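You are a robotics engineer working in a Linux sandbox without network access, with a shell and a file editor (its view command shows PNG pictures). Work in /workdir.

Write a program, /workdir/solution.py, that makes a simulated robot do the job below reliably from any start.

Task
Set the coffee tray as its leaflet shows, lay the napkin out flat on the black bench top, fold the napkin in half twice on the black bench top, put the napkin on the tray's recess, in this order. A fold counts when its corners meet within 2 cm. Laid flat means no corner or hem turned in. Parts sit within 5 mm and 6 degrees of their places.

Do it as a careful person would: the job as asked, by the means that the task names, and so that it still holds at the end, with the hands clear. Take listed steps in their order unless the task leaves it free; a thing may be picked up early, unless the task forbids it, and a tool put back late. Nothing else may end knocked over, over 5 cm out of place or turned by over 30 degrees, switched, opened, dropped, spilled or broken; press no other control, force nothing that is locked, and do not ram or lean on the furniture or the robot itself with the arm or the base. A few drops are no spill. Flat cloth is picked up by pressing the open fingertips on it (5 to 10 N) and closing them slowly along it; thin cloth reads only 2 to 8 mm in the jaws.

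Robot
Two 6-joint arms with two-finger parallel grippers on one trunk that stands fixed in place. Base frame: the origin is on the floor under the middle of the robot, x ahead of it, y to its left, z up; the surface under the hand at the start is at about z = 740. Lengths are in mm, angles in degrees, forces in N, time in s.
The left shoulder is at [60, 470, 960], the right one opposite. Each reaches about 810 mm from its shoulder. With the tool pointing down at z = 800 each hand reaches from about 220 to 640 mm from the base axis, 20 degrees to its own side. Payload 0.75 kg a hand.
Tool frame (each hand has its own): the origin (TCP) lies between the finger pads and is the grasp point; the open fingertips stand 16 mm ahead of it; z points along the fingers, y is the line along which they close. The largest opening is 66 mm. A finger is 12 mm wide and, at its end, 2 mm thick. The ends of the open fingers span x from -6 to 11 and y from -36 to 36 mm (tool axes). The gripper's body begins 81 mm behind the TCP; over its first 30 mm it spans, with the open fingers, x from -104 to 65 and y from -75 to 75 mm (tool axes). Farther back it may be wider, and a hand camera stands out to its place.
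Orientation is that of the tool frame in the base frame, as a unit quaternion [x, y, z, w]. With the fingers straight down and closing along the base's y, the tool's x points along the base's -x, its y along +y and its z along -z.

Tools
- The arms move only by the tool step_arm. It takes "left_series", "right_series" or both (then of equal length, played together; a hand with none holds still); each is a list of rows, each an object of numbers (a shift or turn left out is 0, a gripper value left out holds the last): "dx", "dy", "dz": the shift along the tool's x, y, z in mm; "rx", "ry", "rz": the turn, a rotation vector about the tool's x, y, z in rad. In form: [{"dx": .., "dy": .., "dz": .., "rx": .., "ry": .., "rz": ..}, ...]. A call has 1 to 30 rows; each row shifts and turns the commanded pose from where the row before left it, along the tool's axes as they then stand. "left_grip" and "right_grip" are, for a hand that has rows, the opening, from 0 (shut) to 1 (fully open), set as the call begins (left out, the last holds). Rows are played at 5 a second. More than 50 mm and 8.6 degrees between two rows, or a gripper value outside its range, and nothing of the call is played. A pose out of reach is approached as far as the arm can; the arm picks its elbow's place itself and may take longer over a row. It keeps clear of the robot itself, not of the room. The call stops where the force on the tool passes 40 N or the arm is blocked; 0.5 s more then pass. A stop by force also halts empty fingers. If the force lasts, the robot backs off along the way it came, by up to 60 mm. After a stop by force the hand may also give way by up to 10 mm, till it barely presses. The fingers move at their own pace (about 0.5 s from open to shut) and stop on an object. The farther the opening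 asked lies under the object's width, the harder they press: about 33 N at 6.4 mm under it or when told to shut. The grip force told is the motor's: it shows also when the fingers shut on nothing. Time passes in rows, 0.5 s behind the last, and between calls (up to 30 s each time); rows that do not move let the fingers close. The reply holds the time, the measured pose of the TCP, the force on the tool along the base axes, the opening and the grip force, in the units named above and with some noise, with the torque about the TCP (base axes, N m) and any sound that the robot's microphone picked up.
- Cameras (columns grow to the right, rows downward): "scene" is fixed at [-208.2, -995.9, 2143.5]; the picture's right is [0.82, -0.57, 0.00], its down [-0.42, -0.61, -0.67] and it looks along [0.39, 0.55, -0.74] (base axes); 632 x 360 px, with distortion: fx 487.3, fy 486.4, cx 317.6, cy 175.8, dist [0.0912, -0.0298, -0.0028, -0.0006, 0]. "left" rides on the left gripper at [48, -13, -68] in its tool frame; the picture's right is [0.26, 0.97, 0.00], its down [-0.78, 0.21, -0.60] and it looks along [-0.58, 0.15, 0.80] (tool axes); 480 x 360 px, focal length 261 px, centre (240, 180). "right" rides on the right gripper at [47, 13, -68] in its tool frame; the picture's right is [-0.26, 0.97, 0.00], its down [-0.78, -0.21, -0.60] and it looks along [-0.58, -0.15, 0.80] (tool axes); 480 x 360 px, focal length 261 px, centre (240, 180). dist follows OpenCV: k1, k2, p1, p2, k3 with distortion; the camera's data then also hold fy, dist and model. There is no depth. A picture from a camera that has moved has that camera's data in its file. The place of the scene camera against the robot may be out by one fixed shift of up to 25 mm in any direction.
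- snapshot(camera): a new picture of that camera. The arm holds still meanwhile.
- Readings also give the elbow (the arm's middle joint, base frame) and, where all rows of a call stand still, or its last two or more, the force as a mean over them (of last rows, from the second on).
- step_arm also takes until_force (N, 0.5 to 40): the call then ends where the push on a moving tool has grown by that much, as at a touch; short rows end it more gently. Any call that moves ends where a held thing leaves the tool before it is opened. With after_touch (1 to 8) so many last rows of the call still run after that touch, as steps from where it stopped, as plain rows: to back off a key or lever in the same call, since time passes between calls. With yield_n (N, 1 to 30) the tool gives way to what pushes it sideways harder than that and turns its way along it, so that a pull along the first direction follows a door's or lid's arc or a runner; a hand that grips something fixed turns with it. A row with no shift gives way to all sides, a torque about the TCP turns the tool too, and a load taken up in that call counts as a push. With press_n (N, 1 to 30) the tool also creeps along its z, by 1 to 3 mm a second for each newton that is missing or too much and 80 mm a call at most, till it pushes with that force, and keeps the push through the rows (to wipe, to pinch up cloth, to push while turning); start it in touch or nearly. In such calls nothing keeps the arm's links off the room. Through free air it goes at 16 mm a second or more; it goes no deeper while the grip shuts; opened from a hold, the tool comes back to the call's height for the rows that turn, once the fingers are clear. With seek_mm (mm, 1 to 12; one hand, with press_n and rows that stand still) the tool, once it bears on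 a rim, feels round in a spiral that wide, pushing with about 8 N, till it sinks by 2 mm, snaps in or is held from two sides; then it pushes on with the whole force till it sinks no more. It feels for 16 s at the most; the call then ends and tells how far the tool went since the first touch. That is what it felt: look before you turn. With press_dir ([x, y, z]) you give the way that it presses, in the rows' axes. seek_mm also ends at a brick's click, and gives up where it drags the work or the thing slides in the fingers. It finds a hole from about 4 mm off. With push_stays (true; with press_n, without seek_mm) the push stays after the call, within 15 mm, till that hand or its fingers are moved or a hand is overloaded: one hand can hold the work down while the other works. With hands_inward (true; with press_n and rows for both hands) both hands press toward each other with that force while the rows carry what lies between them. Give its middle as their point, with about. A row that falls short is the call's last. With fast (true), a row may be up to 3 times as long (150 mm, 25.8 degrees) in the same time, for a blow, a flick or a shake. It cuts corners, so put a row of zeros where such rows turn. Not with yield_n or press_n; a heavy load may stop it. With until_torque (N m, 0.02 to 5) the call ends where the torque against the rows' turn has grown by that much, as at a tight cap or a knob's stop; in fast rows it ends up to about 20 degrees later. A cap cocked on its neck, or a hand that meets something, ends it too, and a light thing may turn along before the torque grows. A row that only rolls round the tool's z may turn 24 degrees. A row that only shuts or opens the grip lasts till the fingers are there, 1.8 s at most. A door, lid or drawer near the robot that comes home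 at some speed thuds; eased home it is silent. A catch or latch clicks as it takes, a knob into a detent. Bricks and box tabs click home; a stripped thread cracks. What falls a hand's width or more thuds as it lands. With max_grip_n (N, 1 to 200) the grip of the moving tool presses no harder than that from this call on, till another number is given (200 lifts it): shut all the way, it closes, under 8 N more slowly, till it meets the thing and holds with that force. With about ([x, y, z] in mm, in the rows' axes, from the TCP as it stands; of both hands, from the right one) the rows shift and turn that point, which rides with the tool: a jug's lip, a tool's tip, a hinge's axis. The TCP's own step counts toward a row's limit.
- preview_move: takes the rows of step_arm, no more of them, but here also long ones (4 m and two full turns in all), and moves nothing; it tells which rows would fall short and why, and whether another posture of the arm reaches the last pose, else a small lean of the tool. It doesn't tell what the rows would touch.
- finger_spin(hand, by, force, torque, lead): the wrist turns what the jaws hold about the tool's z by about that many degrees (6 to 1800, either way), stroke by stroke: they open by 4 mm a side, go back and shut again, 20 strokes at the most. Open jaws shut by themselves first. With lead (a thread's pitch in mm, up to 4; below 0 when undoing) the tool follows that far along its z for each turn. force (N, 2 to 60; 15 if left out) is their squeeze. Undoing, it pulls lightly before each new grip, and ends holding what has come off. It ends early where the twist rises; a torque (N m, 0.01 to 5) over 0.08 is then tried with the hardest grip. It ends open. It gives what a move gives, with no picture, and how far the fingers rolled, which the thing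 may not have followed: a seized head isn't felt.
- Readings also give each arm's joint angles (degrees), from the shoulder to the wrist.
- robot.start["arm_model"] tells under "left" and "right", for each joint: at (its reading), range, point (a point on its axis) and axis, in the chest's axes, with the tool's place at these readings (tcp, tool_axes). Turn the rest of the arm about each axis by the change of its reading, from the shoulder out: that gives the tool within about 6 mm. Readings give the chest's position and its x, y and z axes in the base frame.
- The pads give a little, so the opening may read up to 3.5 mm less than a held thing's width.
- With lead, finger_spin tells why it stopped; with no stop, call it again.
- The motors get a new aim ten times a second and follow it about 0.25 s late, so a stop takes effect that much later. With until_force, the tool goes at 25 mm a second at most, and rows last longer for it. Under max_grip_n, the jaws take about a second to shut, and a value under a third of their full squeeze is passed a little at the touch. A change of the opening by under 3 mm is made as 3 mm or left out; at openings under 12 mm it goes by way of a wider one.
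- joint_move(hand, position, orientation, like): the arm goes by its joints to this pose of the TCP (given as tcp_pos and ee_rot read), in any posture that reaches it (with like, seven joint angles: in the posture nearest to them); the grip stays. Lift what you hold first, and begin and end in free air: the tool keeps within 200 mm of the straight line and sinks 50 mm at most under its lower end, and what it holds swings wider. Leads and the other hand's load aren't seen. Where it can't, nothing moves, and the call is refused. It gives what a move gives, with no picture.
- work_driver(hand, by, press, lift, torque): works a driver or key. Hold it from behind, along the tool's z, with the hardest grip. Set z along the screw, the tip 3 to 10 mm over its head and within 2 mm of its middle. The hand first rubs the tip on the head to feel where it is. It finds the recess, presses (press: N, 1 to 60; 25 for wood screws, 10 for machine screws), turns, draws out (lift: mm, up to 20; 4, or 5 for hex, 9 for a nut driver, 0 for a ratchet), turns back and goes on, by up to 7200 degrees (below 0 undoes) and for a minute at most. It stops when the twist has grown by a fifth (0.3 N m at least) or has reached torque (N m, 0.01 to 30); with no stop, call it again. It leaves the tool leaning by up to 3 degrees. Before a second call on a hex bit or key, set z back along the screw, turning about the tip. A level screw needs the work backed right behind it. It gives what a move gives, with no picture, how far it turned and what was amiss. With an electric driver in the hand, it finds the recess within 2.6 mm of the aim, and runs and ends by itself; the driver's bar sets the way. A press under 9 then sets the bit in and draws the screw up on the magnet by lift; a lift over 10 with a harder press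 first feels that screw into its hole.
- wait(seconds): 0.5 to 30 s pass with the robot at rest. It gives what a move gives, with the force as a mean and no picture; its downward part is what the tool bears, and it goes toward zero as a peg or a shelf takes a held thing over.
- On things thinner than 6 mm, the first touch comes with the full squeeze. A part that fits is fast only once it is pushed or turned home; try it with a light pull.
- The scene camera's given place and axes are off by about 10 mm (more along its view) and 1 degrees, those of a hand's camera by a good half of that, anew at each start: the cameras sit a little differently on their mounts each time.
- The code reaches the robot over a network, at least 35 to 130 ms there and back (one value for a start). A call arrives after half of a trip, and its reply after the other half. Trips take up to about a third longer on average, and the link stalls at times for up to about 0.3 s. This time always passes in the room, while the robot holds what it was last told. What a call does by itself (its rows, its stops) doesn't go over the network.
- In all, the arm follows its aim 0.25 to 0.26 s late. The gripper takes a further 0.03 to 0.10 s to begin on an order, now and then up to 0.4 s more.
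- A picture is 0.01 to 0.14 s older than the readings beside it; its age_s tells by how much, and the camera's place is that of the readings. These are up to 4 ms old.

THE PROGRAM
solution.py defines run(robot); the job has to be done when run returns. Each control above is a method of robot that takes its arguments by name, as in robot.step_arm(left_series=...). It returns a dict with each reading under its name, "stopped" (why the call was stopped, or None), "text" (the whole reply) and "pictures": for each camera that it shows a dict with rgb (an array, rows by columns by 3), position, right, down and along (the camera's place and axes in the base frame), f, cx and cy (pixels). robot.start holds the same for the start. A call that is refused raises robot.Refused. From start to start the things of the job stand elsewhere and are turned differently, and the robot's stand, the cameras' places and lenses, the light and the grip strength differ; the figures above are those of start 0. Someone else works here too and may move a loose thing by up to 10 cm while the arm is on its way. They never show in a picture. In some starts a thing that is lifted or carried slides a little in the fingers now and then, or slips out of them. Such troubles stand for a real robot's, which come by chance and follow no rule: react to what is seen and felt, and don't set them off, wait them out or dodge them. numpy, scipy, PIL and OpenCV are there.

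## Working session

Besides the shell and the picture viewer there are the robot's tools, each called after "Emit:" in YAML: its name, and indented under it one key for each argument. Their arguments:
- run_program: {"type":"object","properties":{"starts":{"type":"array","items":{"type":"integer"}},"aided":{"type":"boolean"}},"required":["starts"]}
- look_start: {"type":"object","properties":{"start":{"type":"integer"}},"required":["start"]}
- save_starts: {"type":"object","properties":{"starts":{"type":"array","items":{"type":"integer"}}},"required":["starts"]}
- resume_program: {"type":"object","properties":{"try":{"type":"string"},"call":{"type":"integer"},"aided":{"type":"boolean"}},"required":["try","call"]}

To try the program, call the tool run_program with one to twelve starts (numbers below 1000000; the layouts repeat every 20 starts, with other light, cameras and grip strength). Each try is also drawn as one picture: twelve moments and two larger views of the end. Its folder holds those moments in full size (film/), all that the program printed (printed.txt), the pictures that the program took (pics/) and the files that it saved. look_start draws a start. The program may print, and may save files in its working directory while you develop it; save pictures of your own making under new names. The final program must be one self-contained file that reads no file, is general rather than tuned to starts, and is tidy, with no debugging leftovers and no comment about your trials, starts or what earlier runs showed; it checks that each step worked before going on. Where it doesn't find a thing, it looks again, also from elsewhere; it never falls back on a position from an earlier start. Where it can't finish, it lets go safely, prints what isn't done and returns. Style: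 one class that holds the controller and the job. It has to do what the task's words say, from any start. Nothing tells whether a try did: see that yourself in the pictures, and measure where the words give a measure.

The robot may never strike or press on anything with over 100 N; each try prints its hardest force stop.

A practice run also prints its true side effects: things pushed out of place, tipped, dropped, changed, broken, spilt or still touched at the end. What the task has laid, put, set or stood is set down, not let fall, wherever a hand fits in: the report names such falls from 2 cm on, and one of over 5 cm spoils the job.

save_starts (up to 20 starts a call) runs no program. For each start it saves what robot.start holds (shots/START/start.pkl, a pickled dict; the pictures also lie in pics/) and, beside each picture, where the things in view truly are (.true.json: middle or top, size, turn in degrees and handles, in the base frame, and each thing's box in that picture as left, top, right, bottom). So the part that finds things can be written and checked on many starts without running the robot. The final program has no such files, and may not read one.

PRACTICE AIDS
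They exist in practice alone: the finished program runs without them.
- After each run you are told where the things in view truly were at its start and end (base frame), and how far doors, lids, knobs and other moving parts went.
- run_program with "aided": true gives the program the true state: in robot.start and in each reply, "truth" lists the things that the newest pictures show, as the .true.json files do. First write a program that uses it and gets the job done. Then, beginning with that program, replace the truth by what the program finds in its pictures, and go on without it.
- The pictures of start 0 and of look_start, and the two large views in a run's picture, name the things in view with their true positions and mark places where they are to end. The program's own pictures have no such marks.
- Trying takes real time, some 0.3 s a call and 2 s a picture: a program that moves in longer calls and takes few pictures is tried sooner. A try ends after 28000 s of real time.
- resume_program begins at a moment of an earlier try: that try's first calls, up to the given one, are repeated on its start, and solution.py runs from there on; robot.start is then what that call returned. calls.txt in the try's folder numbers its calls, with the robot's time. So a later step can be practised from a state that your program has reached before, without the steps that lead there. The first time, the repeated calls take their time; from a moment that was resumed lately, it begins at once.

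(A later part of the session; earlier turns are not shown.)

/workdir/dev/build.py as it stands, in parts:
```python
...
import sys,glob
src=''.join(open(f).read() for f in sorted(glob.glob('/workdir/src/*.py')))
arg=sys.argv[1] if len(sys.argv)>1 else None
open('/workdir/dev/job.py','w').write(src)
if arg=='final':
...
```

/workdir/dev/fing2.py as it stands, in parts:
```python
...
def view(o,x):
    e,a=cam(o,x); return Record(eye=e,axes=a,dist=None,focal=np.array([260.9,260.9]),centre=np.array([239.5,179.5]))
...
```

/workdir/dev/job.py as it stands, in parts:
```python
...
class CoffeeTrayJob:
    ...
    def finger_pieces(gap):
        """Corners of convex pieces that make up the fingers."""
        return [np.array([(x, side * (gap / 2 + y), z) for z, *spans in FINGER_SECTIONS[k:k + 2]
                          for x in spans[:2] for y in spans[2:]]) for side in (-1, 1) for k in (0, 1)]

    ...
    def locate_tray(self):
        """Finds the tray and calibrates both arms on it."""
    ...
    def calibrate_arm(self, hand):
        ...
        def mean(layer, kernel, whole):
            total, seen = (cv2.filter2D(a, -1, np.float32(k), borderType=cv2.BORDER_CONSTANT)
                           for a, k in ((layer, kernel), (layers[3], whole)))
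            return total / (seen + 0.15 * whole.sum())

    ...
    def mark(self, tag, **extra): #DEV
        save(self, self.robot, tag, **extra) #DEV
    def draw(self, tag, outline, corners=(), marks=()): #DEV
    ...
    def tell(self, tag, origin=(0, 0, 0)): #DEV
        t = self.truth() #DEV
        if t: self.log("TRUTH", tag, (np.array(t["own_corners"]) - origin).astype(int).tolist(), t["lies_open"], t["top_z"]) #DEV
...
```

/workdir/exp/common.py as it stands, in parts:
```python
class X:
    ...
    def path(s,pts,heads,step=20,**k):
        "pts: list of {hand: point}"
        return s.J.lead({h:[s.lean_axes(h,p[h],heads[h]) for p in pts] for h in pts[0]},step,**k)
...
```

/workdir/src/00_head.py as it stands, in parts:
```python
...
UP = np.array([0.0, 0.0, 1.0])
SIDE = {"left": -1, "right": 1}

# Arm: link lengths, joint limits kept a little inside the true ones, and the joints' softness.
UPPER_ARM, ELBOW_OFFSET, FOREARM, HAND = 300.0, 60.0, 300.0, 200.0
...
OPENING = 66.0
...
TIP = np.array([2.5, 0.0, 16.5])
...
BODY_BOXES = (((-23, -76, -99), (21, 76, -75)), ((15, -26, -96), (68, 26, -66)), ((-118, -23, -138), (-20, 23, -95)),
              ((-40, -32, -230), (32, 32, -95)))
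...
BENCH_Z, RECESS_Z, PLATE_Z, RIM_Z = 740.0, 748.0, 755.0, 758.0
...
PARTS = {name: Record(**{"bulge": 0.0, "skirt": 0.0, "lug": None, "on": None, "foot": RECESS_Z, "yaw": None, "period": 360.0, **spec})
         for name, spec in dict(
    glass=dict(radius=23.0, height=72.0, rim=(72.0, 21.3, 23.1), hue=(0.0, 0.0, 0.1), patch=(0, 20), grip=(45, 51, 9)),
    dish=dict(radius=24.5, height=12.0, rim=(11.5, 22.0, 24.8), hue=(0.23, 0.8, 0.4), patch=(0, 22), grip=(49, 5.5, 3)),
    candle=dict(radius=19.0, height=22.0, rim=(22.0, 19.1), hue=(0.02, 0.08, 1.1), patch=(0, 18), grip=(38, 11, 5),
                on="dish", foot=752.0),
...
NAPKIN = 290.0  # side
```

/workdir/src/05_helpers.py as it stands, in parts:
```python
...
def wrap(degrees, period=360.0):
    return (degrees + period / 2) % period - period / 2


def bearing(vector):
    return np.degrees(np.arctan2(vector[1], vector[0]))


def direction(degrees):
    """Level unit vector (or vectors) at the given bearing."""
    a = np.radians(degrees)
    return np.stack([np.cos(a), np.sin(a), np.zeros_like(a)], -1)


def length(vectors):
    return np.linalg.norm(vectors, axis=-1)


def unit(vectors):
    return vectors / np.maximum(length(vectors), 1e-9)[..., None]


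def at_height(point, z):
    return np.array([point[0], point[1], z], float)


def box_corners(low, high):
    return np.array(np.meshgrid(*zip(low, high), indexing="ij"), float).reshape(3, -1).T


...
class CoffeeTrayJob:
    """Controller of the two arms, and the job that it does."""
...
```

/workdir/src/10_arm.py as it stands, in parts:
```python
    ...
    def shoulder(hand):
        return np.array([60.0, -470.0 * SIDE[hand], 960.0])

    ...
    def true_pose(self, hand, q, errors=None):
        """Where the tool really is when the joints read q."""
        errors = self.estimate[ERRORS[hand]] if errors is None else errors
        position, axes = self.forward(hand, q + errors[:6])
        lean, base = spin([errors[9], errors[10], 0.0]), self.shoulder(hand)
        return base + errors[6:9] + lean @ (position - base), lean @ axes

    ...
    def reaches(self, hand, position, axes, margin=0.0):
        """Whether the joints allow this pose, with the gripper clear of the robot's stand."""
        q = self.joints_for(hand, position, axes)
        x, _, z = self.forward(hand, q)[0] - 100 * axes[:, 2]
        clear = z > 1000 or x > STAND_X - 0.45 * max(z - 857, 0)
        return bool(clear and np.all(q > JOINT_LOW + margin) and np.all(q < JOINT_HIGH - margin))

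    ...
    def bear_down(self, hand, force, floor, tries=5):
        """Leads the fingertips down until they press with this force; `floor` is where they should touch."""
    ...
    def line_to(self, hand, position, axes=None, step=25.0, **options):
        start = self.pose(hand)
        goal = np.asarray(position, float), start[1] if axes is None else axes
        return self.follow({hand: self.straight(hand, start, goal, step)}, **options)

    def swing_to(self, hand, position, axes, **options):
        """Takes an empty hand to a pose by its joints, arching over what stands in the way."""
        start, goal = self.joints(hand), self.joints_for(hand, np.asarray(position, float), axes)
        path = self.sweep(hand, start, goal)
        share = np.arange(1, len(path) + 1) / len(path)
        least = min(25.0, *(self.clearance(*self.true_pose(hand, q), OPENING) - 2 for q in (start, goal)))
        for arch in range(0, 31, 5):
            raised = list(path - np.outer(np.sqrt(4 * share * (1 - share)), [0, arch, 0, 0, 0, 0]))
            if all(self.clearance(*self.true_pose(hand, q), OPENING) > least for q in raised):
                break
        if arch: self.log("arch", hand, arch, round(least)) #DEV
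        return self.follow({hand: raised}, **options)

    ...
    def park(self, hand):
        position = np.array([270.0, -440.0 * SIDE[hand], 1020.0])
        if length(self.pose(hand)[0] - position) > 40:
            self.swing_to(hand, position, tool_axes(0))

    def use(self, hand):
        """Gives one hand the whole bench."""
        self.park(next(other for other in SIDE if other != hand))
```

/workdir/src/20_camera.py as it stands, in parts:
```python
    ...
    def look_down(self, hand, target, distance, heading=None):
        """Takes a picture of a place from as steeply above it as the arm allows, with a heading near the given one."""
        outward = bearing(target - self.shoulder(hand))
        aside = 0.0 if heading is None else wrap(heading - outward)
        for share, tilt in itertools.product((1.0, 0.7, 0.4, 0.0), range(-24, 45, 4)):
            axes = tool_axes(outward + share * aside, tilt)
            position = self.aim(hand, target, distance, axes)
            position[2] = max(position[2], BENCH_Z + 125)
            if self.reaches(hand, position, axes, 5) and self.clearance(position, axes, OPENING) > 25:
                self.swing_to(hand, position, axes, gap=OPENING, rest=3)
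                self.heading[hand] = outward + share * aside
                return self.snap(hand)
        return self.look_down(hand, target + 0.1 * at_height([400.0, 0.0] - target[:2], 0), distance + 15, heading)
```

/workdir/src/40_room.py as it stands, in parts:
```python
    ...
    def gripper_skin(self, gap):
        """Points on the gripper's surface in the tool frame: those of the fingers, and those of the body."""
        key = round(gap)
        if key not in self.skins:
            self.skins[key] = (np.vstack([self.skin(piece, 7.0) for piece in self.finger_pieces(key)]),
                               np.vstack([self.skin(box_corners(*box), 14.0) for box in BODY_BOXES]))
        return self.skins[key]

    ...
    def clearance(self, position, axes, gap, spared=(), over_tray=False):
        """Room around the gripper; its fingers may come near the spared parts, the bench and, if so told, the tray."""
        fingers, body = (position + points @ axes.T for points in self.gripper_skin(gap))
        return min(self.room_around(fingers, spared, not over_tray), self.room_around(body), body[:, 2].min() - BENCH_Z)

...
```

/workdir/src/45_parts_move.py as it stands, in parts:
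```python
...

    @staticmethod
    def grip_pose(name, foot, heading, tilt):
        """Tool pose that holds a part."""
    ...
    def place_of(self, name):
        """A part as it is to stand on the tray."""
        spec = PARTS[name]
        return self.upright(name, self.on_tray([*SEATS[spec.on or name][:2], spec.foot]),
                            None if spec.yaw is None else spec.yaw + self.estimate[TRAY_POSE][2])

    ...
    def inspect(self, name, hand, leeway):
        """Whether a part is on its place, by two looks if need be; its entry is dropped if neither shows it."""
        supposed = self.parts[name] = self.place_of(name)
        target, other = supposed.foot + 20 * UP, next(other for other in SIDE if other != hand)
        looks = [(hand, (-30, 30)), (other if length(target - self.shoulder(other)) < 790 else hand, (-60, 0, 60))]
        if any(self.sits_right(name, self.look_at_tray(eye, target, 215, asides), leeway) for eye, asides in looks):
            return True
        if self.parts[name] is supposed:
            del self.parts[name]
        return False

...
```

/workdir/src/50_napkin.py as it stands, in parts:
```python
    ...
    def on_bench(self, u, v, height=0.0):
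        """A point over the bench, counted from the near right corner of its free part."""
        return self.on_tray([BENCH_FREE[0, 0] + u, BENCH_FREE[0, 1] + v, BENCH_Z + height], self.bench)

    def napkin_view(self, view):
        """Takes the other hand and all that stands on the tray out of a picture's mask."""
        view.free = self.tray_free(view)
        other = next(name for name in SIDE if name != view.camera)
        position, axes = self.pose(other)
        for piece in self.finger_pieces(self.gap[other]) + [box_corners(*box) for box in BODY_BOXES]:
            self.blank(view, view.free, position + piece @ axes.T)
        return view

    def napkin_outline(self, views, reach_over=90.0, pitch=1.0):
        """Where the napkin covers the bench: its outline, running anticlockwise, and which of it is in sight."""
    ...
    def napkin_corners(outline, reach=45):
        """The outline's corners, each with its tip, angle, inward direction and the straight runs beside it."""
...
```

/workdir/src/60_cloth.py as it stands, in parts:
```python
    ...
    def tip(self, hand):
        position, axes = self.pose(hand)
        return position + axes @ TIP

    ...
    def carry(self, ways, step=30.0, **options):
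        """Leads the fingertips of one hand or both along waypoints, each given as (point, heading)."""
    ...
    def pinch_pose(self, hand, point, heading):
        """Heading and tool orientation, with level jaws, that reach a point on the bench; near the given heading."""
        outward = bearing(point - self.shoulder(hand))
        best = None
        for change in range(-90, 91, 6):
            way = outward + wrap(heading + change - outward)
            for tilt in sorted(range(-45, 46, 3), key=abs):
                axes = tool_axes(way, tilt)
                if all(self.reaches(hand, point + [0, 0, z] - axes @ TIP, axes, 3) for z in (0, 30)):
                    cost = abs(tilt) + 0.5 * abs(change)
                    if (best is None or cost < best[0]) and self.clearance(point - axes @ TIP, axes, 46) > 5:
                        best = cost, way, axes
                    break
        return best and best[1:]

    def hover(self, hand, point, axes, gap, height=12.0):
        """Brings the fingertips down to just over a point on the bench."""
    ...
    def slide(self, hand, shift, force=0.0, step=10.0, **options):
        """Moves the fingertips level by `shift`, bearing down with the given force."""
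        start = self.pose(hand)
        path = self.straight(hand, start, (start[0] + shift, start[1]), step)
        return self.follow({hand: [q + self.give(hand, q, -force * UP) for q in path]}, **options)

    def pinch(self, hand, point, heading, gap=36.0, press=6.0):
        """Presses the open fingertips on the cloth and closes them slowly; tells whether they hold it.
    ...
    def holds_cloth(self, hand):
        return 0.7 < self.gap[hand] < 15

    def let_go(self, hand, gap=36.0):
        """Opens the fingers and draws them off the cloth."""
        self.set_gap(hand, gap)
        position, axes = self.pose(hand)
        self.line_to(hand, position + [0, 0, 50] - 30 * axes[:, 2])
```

View /tmp/m.png

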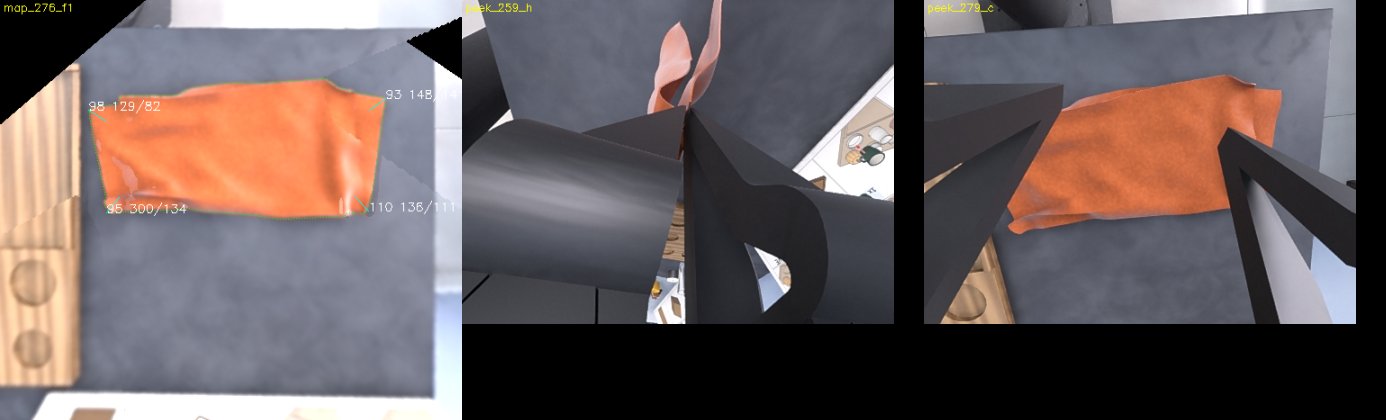

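```bash
cd /workdir
python3 - <<'E'
import sys; sys.path.insert(0,'/workdir/dev')
import re
def sub(f,a,b):
    p='/workdir/src/'+f; s=open(p).read(); assert s.count(a)==1,(f,a,s.count(a)); open(p,'w').write(s.replace(a,b))
sub('40_room.py','''    @staticmethod
    def posts(part):''','''    def room_beside(self, hand, position, axes):
        """Distance of a gripper at this pose from the other gripper, its wrist included."""
        other = OTHER[hand]
        there, there_axes = self.pose(other)
        if length(position - 120 * axes[:, 2] - there + 120 * there_axes[:, 2]) > 380:
            return np.inf
        points = (position + np.vstack(self.gripper_skin(OPENING)) @ axes.T - there) @ there_axes
        boxes = [(piece.min(0), piece.max(0)) for piece in self.finger_pieces(self.gap[other])] + list(BODY_BOXES)
        return min(length(np.maximum(np.maximum(low - points, points - high), 0)).min() for low, high in boxes)

    @staticmethod
    def posts(part):''')
sub('00_head.py','SIDE = {"left": -1, "right": 1}\n','SIDE = {"left": -1, "right": 1}\nOTHER = {"left": "right", "right": "left"}\n')
sub('10_arm.py','self.park(next(other for other in SIDE if other != hand))','self.park(OTHER[hand])')
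sub('45_parts_move.py','supposed.foot + 20 * UP, next(other for other in SIDE if other != hand)','supposed.foot + 20 * UP, OTHER[hand]')
sub('50_napkin.py','other = next(name for name in SIDE if name != view.camera)','other = OTHER[view.camera]')
sub('10_arm.py','''        least = min(25.0, *(self.clearance(*self.true_pose(hand, q), OPENING) - 2 for q in (start, goal)))
''','''
        def room(q):
            pose = self.true_pose(hand, q)
            return min(self.clearance(*pose, OPENING), self.room_beside(hand, *pose))

        least = min(25.0, room(start) - 2, room(goal) - 2)
''')
sub('10_arm.py','if all(self.clearance(*self.true_pose(hand, q), OPENING) > least for q in raised):','if all(room(q) > least for q in raised):')
sub('20_camera.py','''            if self.reaches(hand, position, axes, 5) and self.clearance(position, axes, OPENING) > 25:''','''            if self.reaches(hand, position, axes, 5) and min(self.clearance(position, axes, OPENING),
                                                             self.room_beside(hand, position, axes)) > 25:''')
sub('60_cloth.py','''                    if (best is None or cost < best[0]) and self.clearance(point - axes @ TIP, axes, 46) > 5:
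                        best = cost, way, axes
                    break''','''                    if best is not None and cost >= best[0]:
                        break
                    if self.clearance(point - axes @ TIP, axes, 46) > 5 and self.room_beside(hand, point - axes @ TIP, axes) > 25:
                        best = cost, way, axes''')
E
cat > src/65_spread.py <<'E'

    # ---------------------------------------------------------------- spreading the napkin

    def survey_napkin(self):
        """The napkin's outline, seen from high above by the left hand."""
        ways = sorted((-50, 25), key=lambda way: abs(wrap(way - self.heading.get("left", 0))))
        outline = self.napkin_outline([self.napkin_view(self.look_down("left", self.on_bench(215, 190), 470, way)) for way in ways])
        self.draw("survey", outline, self.napkin_corners(outline) if outline else []); self.tell("survey %.2f" % (outline.area / NAPKIN ** 2 if outline else 0)) #DEV
        return outline

    @staticmethod
    def corner_flaw(corner):
        """How unlike a true corner of the napkin a corner of its outline is."""
        return abs(corner.angle - 88) + 3 * corner.blunt + 0.5 * max(0, 60 - min(corner.runs))

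    def corners_seen(self, hand, place, distance=260):
        """Looks at a place and gives the corners of the napkin's outline in that picture."""
        target = place - 0.1 * distance * unit(at_height(place - self.shoulder(hand), 0))
        outline = self.napkin_outline([self.napkin_view(self.look_down(hand, target, distance))])
        corners = self.napkin_corners(outline) if outline else []
        self.draw("near", outline, corners, [place]) #DEV
        return corners

    @staticmethod
    def hold_point(corner, beside=0.0, deeper=0.0):
        """Where both fingers land on the cloth at a corner, or that far beside it along its right-hand hem."""
        depth = np.clip(23 / np.tan(np.radians(corner.angle / 2)), 26, 42) + deeper
        return corner.tip + depth * corner.inward + beside * corner.sides[0]

    def take_corner(self, hand, place, within=30.0, beside=0.0):
        """Looks for the napkin's corner at a place and pinches it."""
        for attempt in range(3):
            corners = [c for c in self.corners_seen(hand, place, 260 + 50 * attempt) if length(c.tip - place) < within]
            if corners:
                corner = min(corners, key=lambda c: length(c.tip - place))
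                place, point = corner.tip, self.hold_point(corner, beside, 4.0 * attempt)
                if self.pinch(hand, point, bearing(corner.inward), 36 + 4 * attempt, 6 + attempt):
                    return True
                self.let_go(hand)
        return False

    def trail_out(self):
        """Lifts the napkin with the left hand and lays it out at length, the held corner where the right hand reaches."""
        head, tail = self.on_bench(52, 62), self.on_bench(335, 275)
        along = unit(tail - head)
        way, start = bearing(along), self.tip("left")
        rise = [(start + 70 * UP, self.heading["left"]), (at_height(0.5 * (start + tail), BENCH_Z + 400), way)]
        stroke = [tail + 45 * along + 400 * UP, tail + 10 * along + 315 * UP, head + 30 * along + 12 * UP, head + 4 * UP]
        self.carry({"left": rise + [(point, way) for point in stroke]}, rest=1)
        self.tell("kite") #DEV
        held = self.holds_cloth("left")
        self.let_go("left")
        return head - 27 * along if held else None

    def lay_doubled(self, spacing=270.0):
        """Lays the napkin, hanging doubled between the hands, so that the corner next to the right hand's shows."""
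        self.carry({hand: [(self.tip(hand) + 80 * UP, self.heading[hand])] for hand in SIDE})
        places = ((self.on_bench(60, 60, 270), 70.0), (self.on_bench(-25, 55, 262), 88.0), (self.on_bench(35, 50, 205), 80.0),
                  (self.on_bench(165, 42, 14), 55.0))
        self.carry({"right": [(point, way) for point, way in places],
                    "left": [(point + spacing * direction(way), way - 180) for point, way in places]})
        self.tell("half") #DEV

    def spread_once(self, corner):
        """Works from any hold to two neighbouring corners, and lays the napkin down by these."""
        for _ in range(3):
            head = self.trail_out() if self.take_corner("left", corner.tip) else None
            outline = self.survey_napkin()
            if head is None or outline is None:
                return
            corner = max(self.napkin_corners(outline), key=lambda c: length(c.tip - head) - 0.3 * c.angle)
            if length(corner.tip - head) > 320:
                break
        else:
            return
        self.park("left")
        if not self.take_corner("right", head, 45) or not self.take_corner("left", corner.tip, beside=55):
            return
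        self.mark("diag") #DEV
        self.lay_doubled()
        self.let_go("left")
        if not self.holds_cloth("right"):
            return
        outline, held = self.survey_napkin(), at_height(self.tip("right"), BENCH_Z)
        corners = self.napkin_corners(outline) if outline else []
        self.mark("half") #DEV
        corners = [c for c in corners if abs(length(c.tip - held) - 265) < 50 and self.corner_flaw(c) < 50]
        if corners and self.take_corner("left", max(corners, key=lambda c: bearing(c.tip - held)).tip):
            self.mark("two") #DEV
            self.lay_flat()

    def lay_flat(self, spacing=240.0):
        """Lays the napkin, held by two neighbouring corners, toward the robot."""
        left, right = self.tip("left"), self.tip("right")
        line, across = unit(at_height(left - right, 0)), direction(90.0)
        stroke = [self.on_bench(u, 190, z) for u, z in ((365, 295), (325, 240), (85, 12), (50, 4))]
        middle = at_height(0.5 * (left + right), stroke[0][2] + 30)
        ways = {}
        for hand, side in SIDE.items():
            ways[hand] = [(middle - side * spacing / 2 * line, self.heading[hand])]
            ways[hand] += [(point - side * spacing / 2 * across, 45.0 * side) for point in stroke]
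        self.carry(ways, rest=1)
        self.tell("laid") #DEV
        for hand in SIDE:
            self.bear_down(hand, 3.0, BENCH_Z + 2)
            self.let_go(hand)

    @staticmethod
    def four_corners(outline):
        """The outline's outermost points along the diagonals of its square: near right first, then anticlockwise."""
        box = cv2.minAreaRect(outline.points[:, :2].astype(np.float32))
        ways = direction(wrap(box[2], 90) + np.array([225.0, 315.0, 45.0, 135.0]))
        return at_height_all(outline.points[(outline.points @ ways.T).argmax(0)], BENCH_Z)

    def drag(self, point, shift, skim=0.0):
        """Draws the napkin along by the left hand's shut fingertips, which first skim up to `point` over it."""
        way = unit(shift)
        heading = bearing(way) + (0 if way @ (point - self.shoulder("left")) > 0 else 180)
        poses = [self.pinch_pose("left", place, heading) for place in (point - skim * way, point + shift)]
        if None in poses:
            return False
        self.heading["left"], axes = max(poses, key=lambda pose: pose[1][2, 2])
        self.hover("left", point - skim * way, axes, 0, 4.0)
        self.line_to("left", point + 3 * UP - axes @ TIP, axes, step=10, rest=1)
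        self.bear_down("left", 4.0, BENCH_Z + 2)
        self.slide("left", shift, 4.0, rest=1)
        self.line_to("left", self.pose("left")[0] + 45 * UP)
        return True
E
sed -i 's/def box_corners(low, high):/def at_height_all(points, z):\n    return points * [1, 1, 0] + z * UP\n\n\ndef box_corners(low, high):/' src/05_helpers.py
cat > exp/flat1.py <<'E'
exec(open('/workdir/exp/common.py').read())
def run(robot):
    robot=Rec(robot); J=CoffeeTrayJob(robot)
    J.locate_tray()
    for h in SIDE: J.calibrate_arm(h); J.park(h)
    J.done=list(PARTS); J.parts={n:J.place_of(n) for n in PARTS}
    J.mark('cal'); x=X(J,robot)
    o=J.survey_napkin(); K=J.napkin_corners(o)
    J.spread_once(max([k for k in K if k.angle<130],key=lambda k:k.tip[1]-0.3*J.corner_flaw(k)))
    for h in SIDE:
        if J.gap[h]<20: J.let_go(h)
    J.park('right'); o=J.survey_napkin(); J.mark('flat')
    if o.area<0.65*290**2: return
    for k in (1,3,2,0):
        C=J.four_corners(o); d=unit(C[k]-C.mean(0)); J.drag(C[k]-18*d,30*d,30); o=J.survey_napkin()
    J.mark('pol')
E
python3 dev/build.py exp/flat1.py; grep -n "bench\b" src/*.py | head -5
```

```text
src/00_head.py:48:#   hue: log(R/G), log(G/B) and log brightness against the bench; patch: the radii between which that colour shows
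src/00_head.py:71:# The bench in the frame of the tray as first seen: where parts may stand and where the napkin has room (each as near
src/10_arm.py:238:        """Gives one hand the whole bench."""
src/30_tray.py:13:    def bench(self):
src/30_tray.py:14:        """The tray's pose when first seen, which is the bench's frame."""
```

```bash
cd /workdir; ls; ls runs | tail -5; wc -l src/*.py exp/*.py
```

```text
__pycache__
dev
exp
pics
runs
shots
solution.py
src
start0
041_start0
042_start0
043_start0
044_start0
045_start0
    79 src/00_head.py
    89 src/05_helpers.py
   240 src/10_arm.py
   113 src/20_camera.py
   236 src/30_tray.py
    73 src/40_room.py
   189 src/42_parts_see.py
   291 src/45_parts_move.py
    74 src/50_napkin.py
   115 src/60_cloth.py
   128 src/65_spread.py
    40 src/80_dev.py
    23 exp/cloth1.py
    17 exp/cloth2.py
    14 exp/cloth3.py
    14 exp/cloth4.py
    11 exp/cloth5.py
    17 exp/cloth6.py
     8 exp/cloth7.py
   115 exp/common.py
    19 exp/d1.py
    11 exp/flat0.py
    16 exp/flat1.py
    21 exp/hang.py
    21 exp/p1.py
    28 exp/p2.py
    12 exp/p3.py
     7 exp/p4.py
    12 exp/r1.py
     9 exp/r2.py
    11 exp/r3.py
    18 exp/r4.py
    19 exp/r5.py
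     9 exp/r6.py
    18 exp/r7.py
    10 exp/r8.py
    14 exp/s1.py
     7 exp/s2.py
    13 exp/shape.py
  2161 total
```

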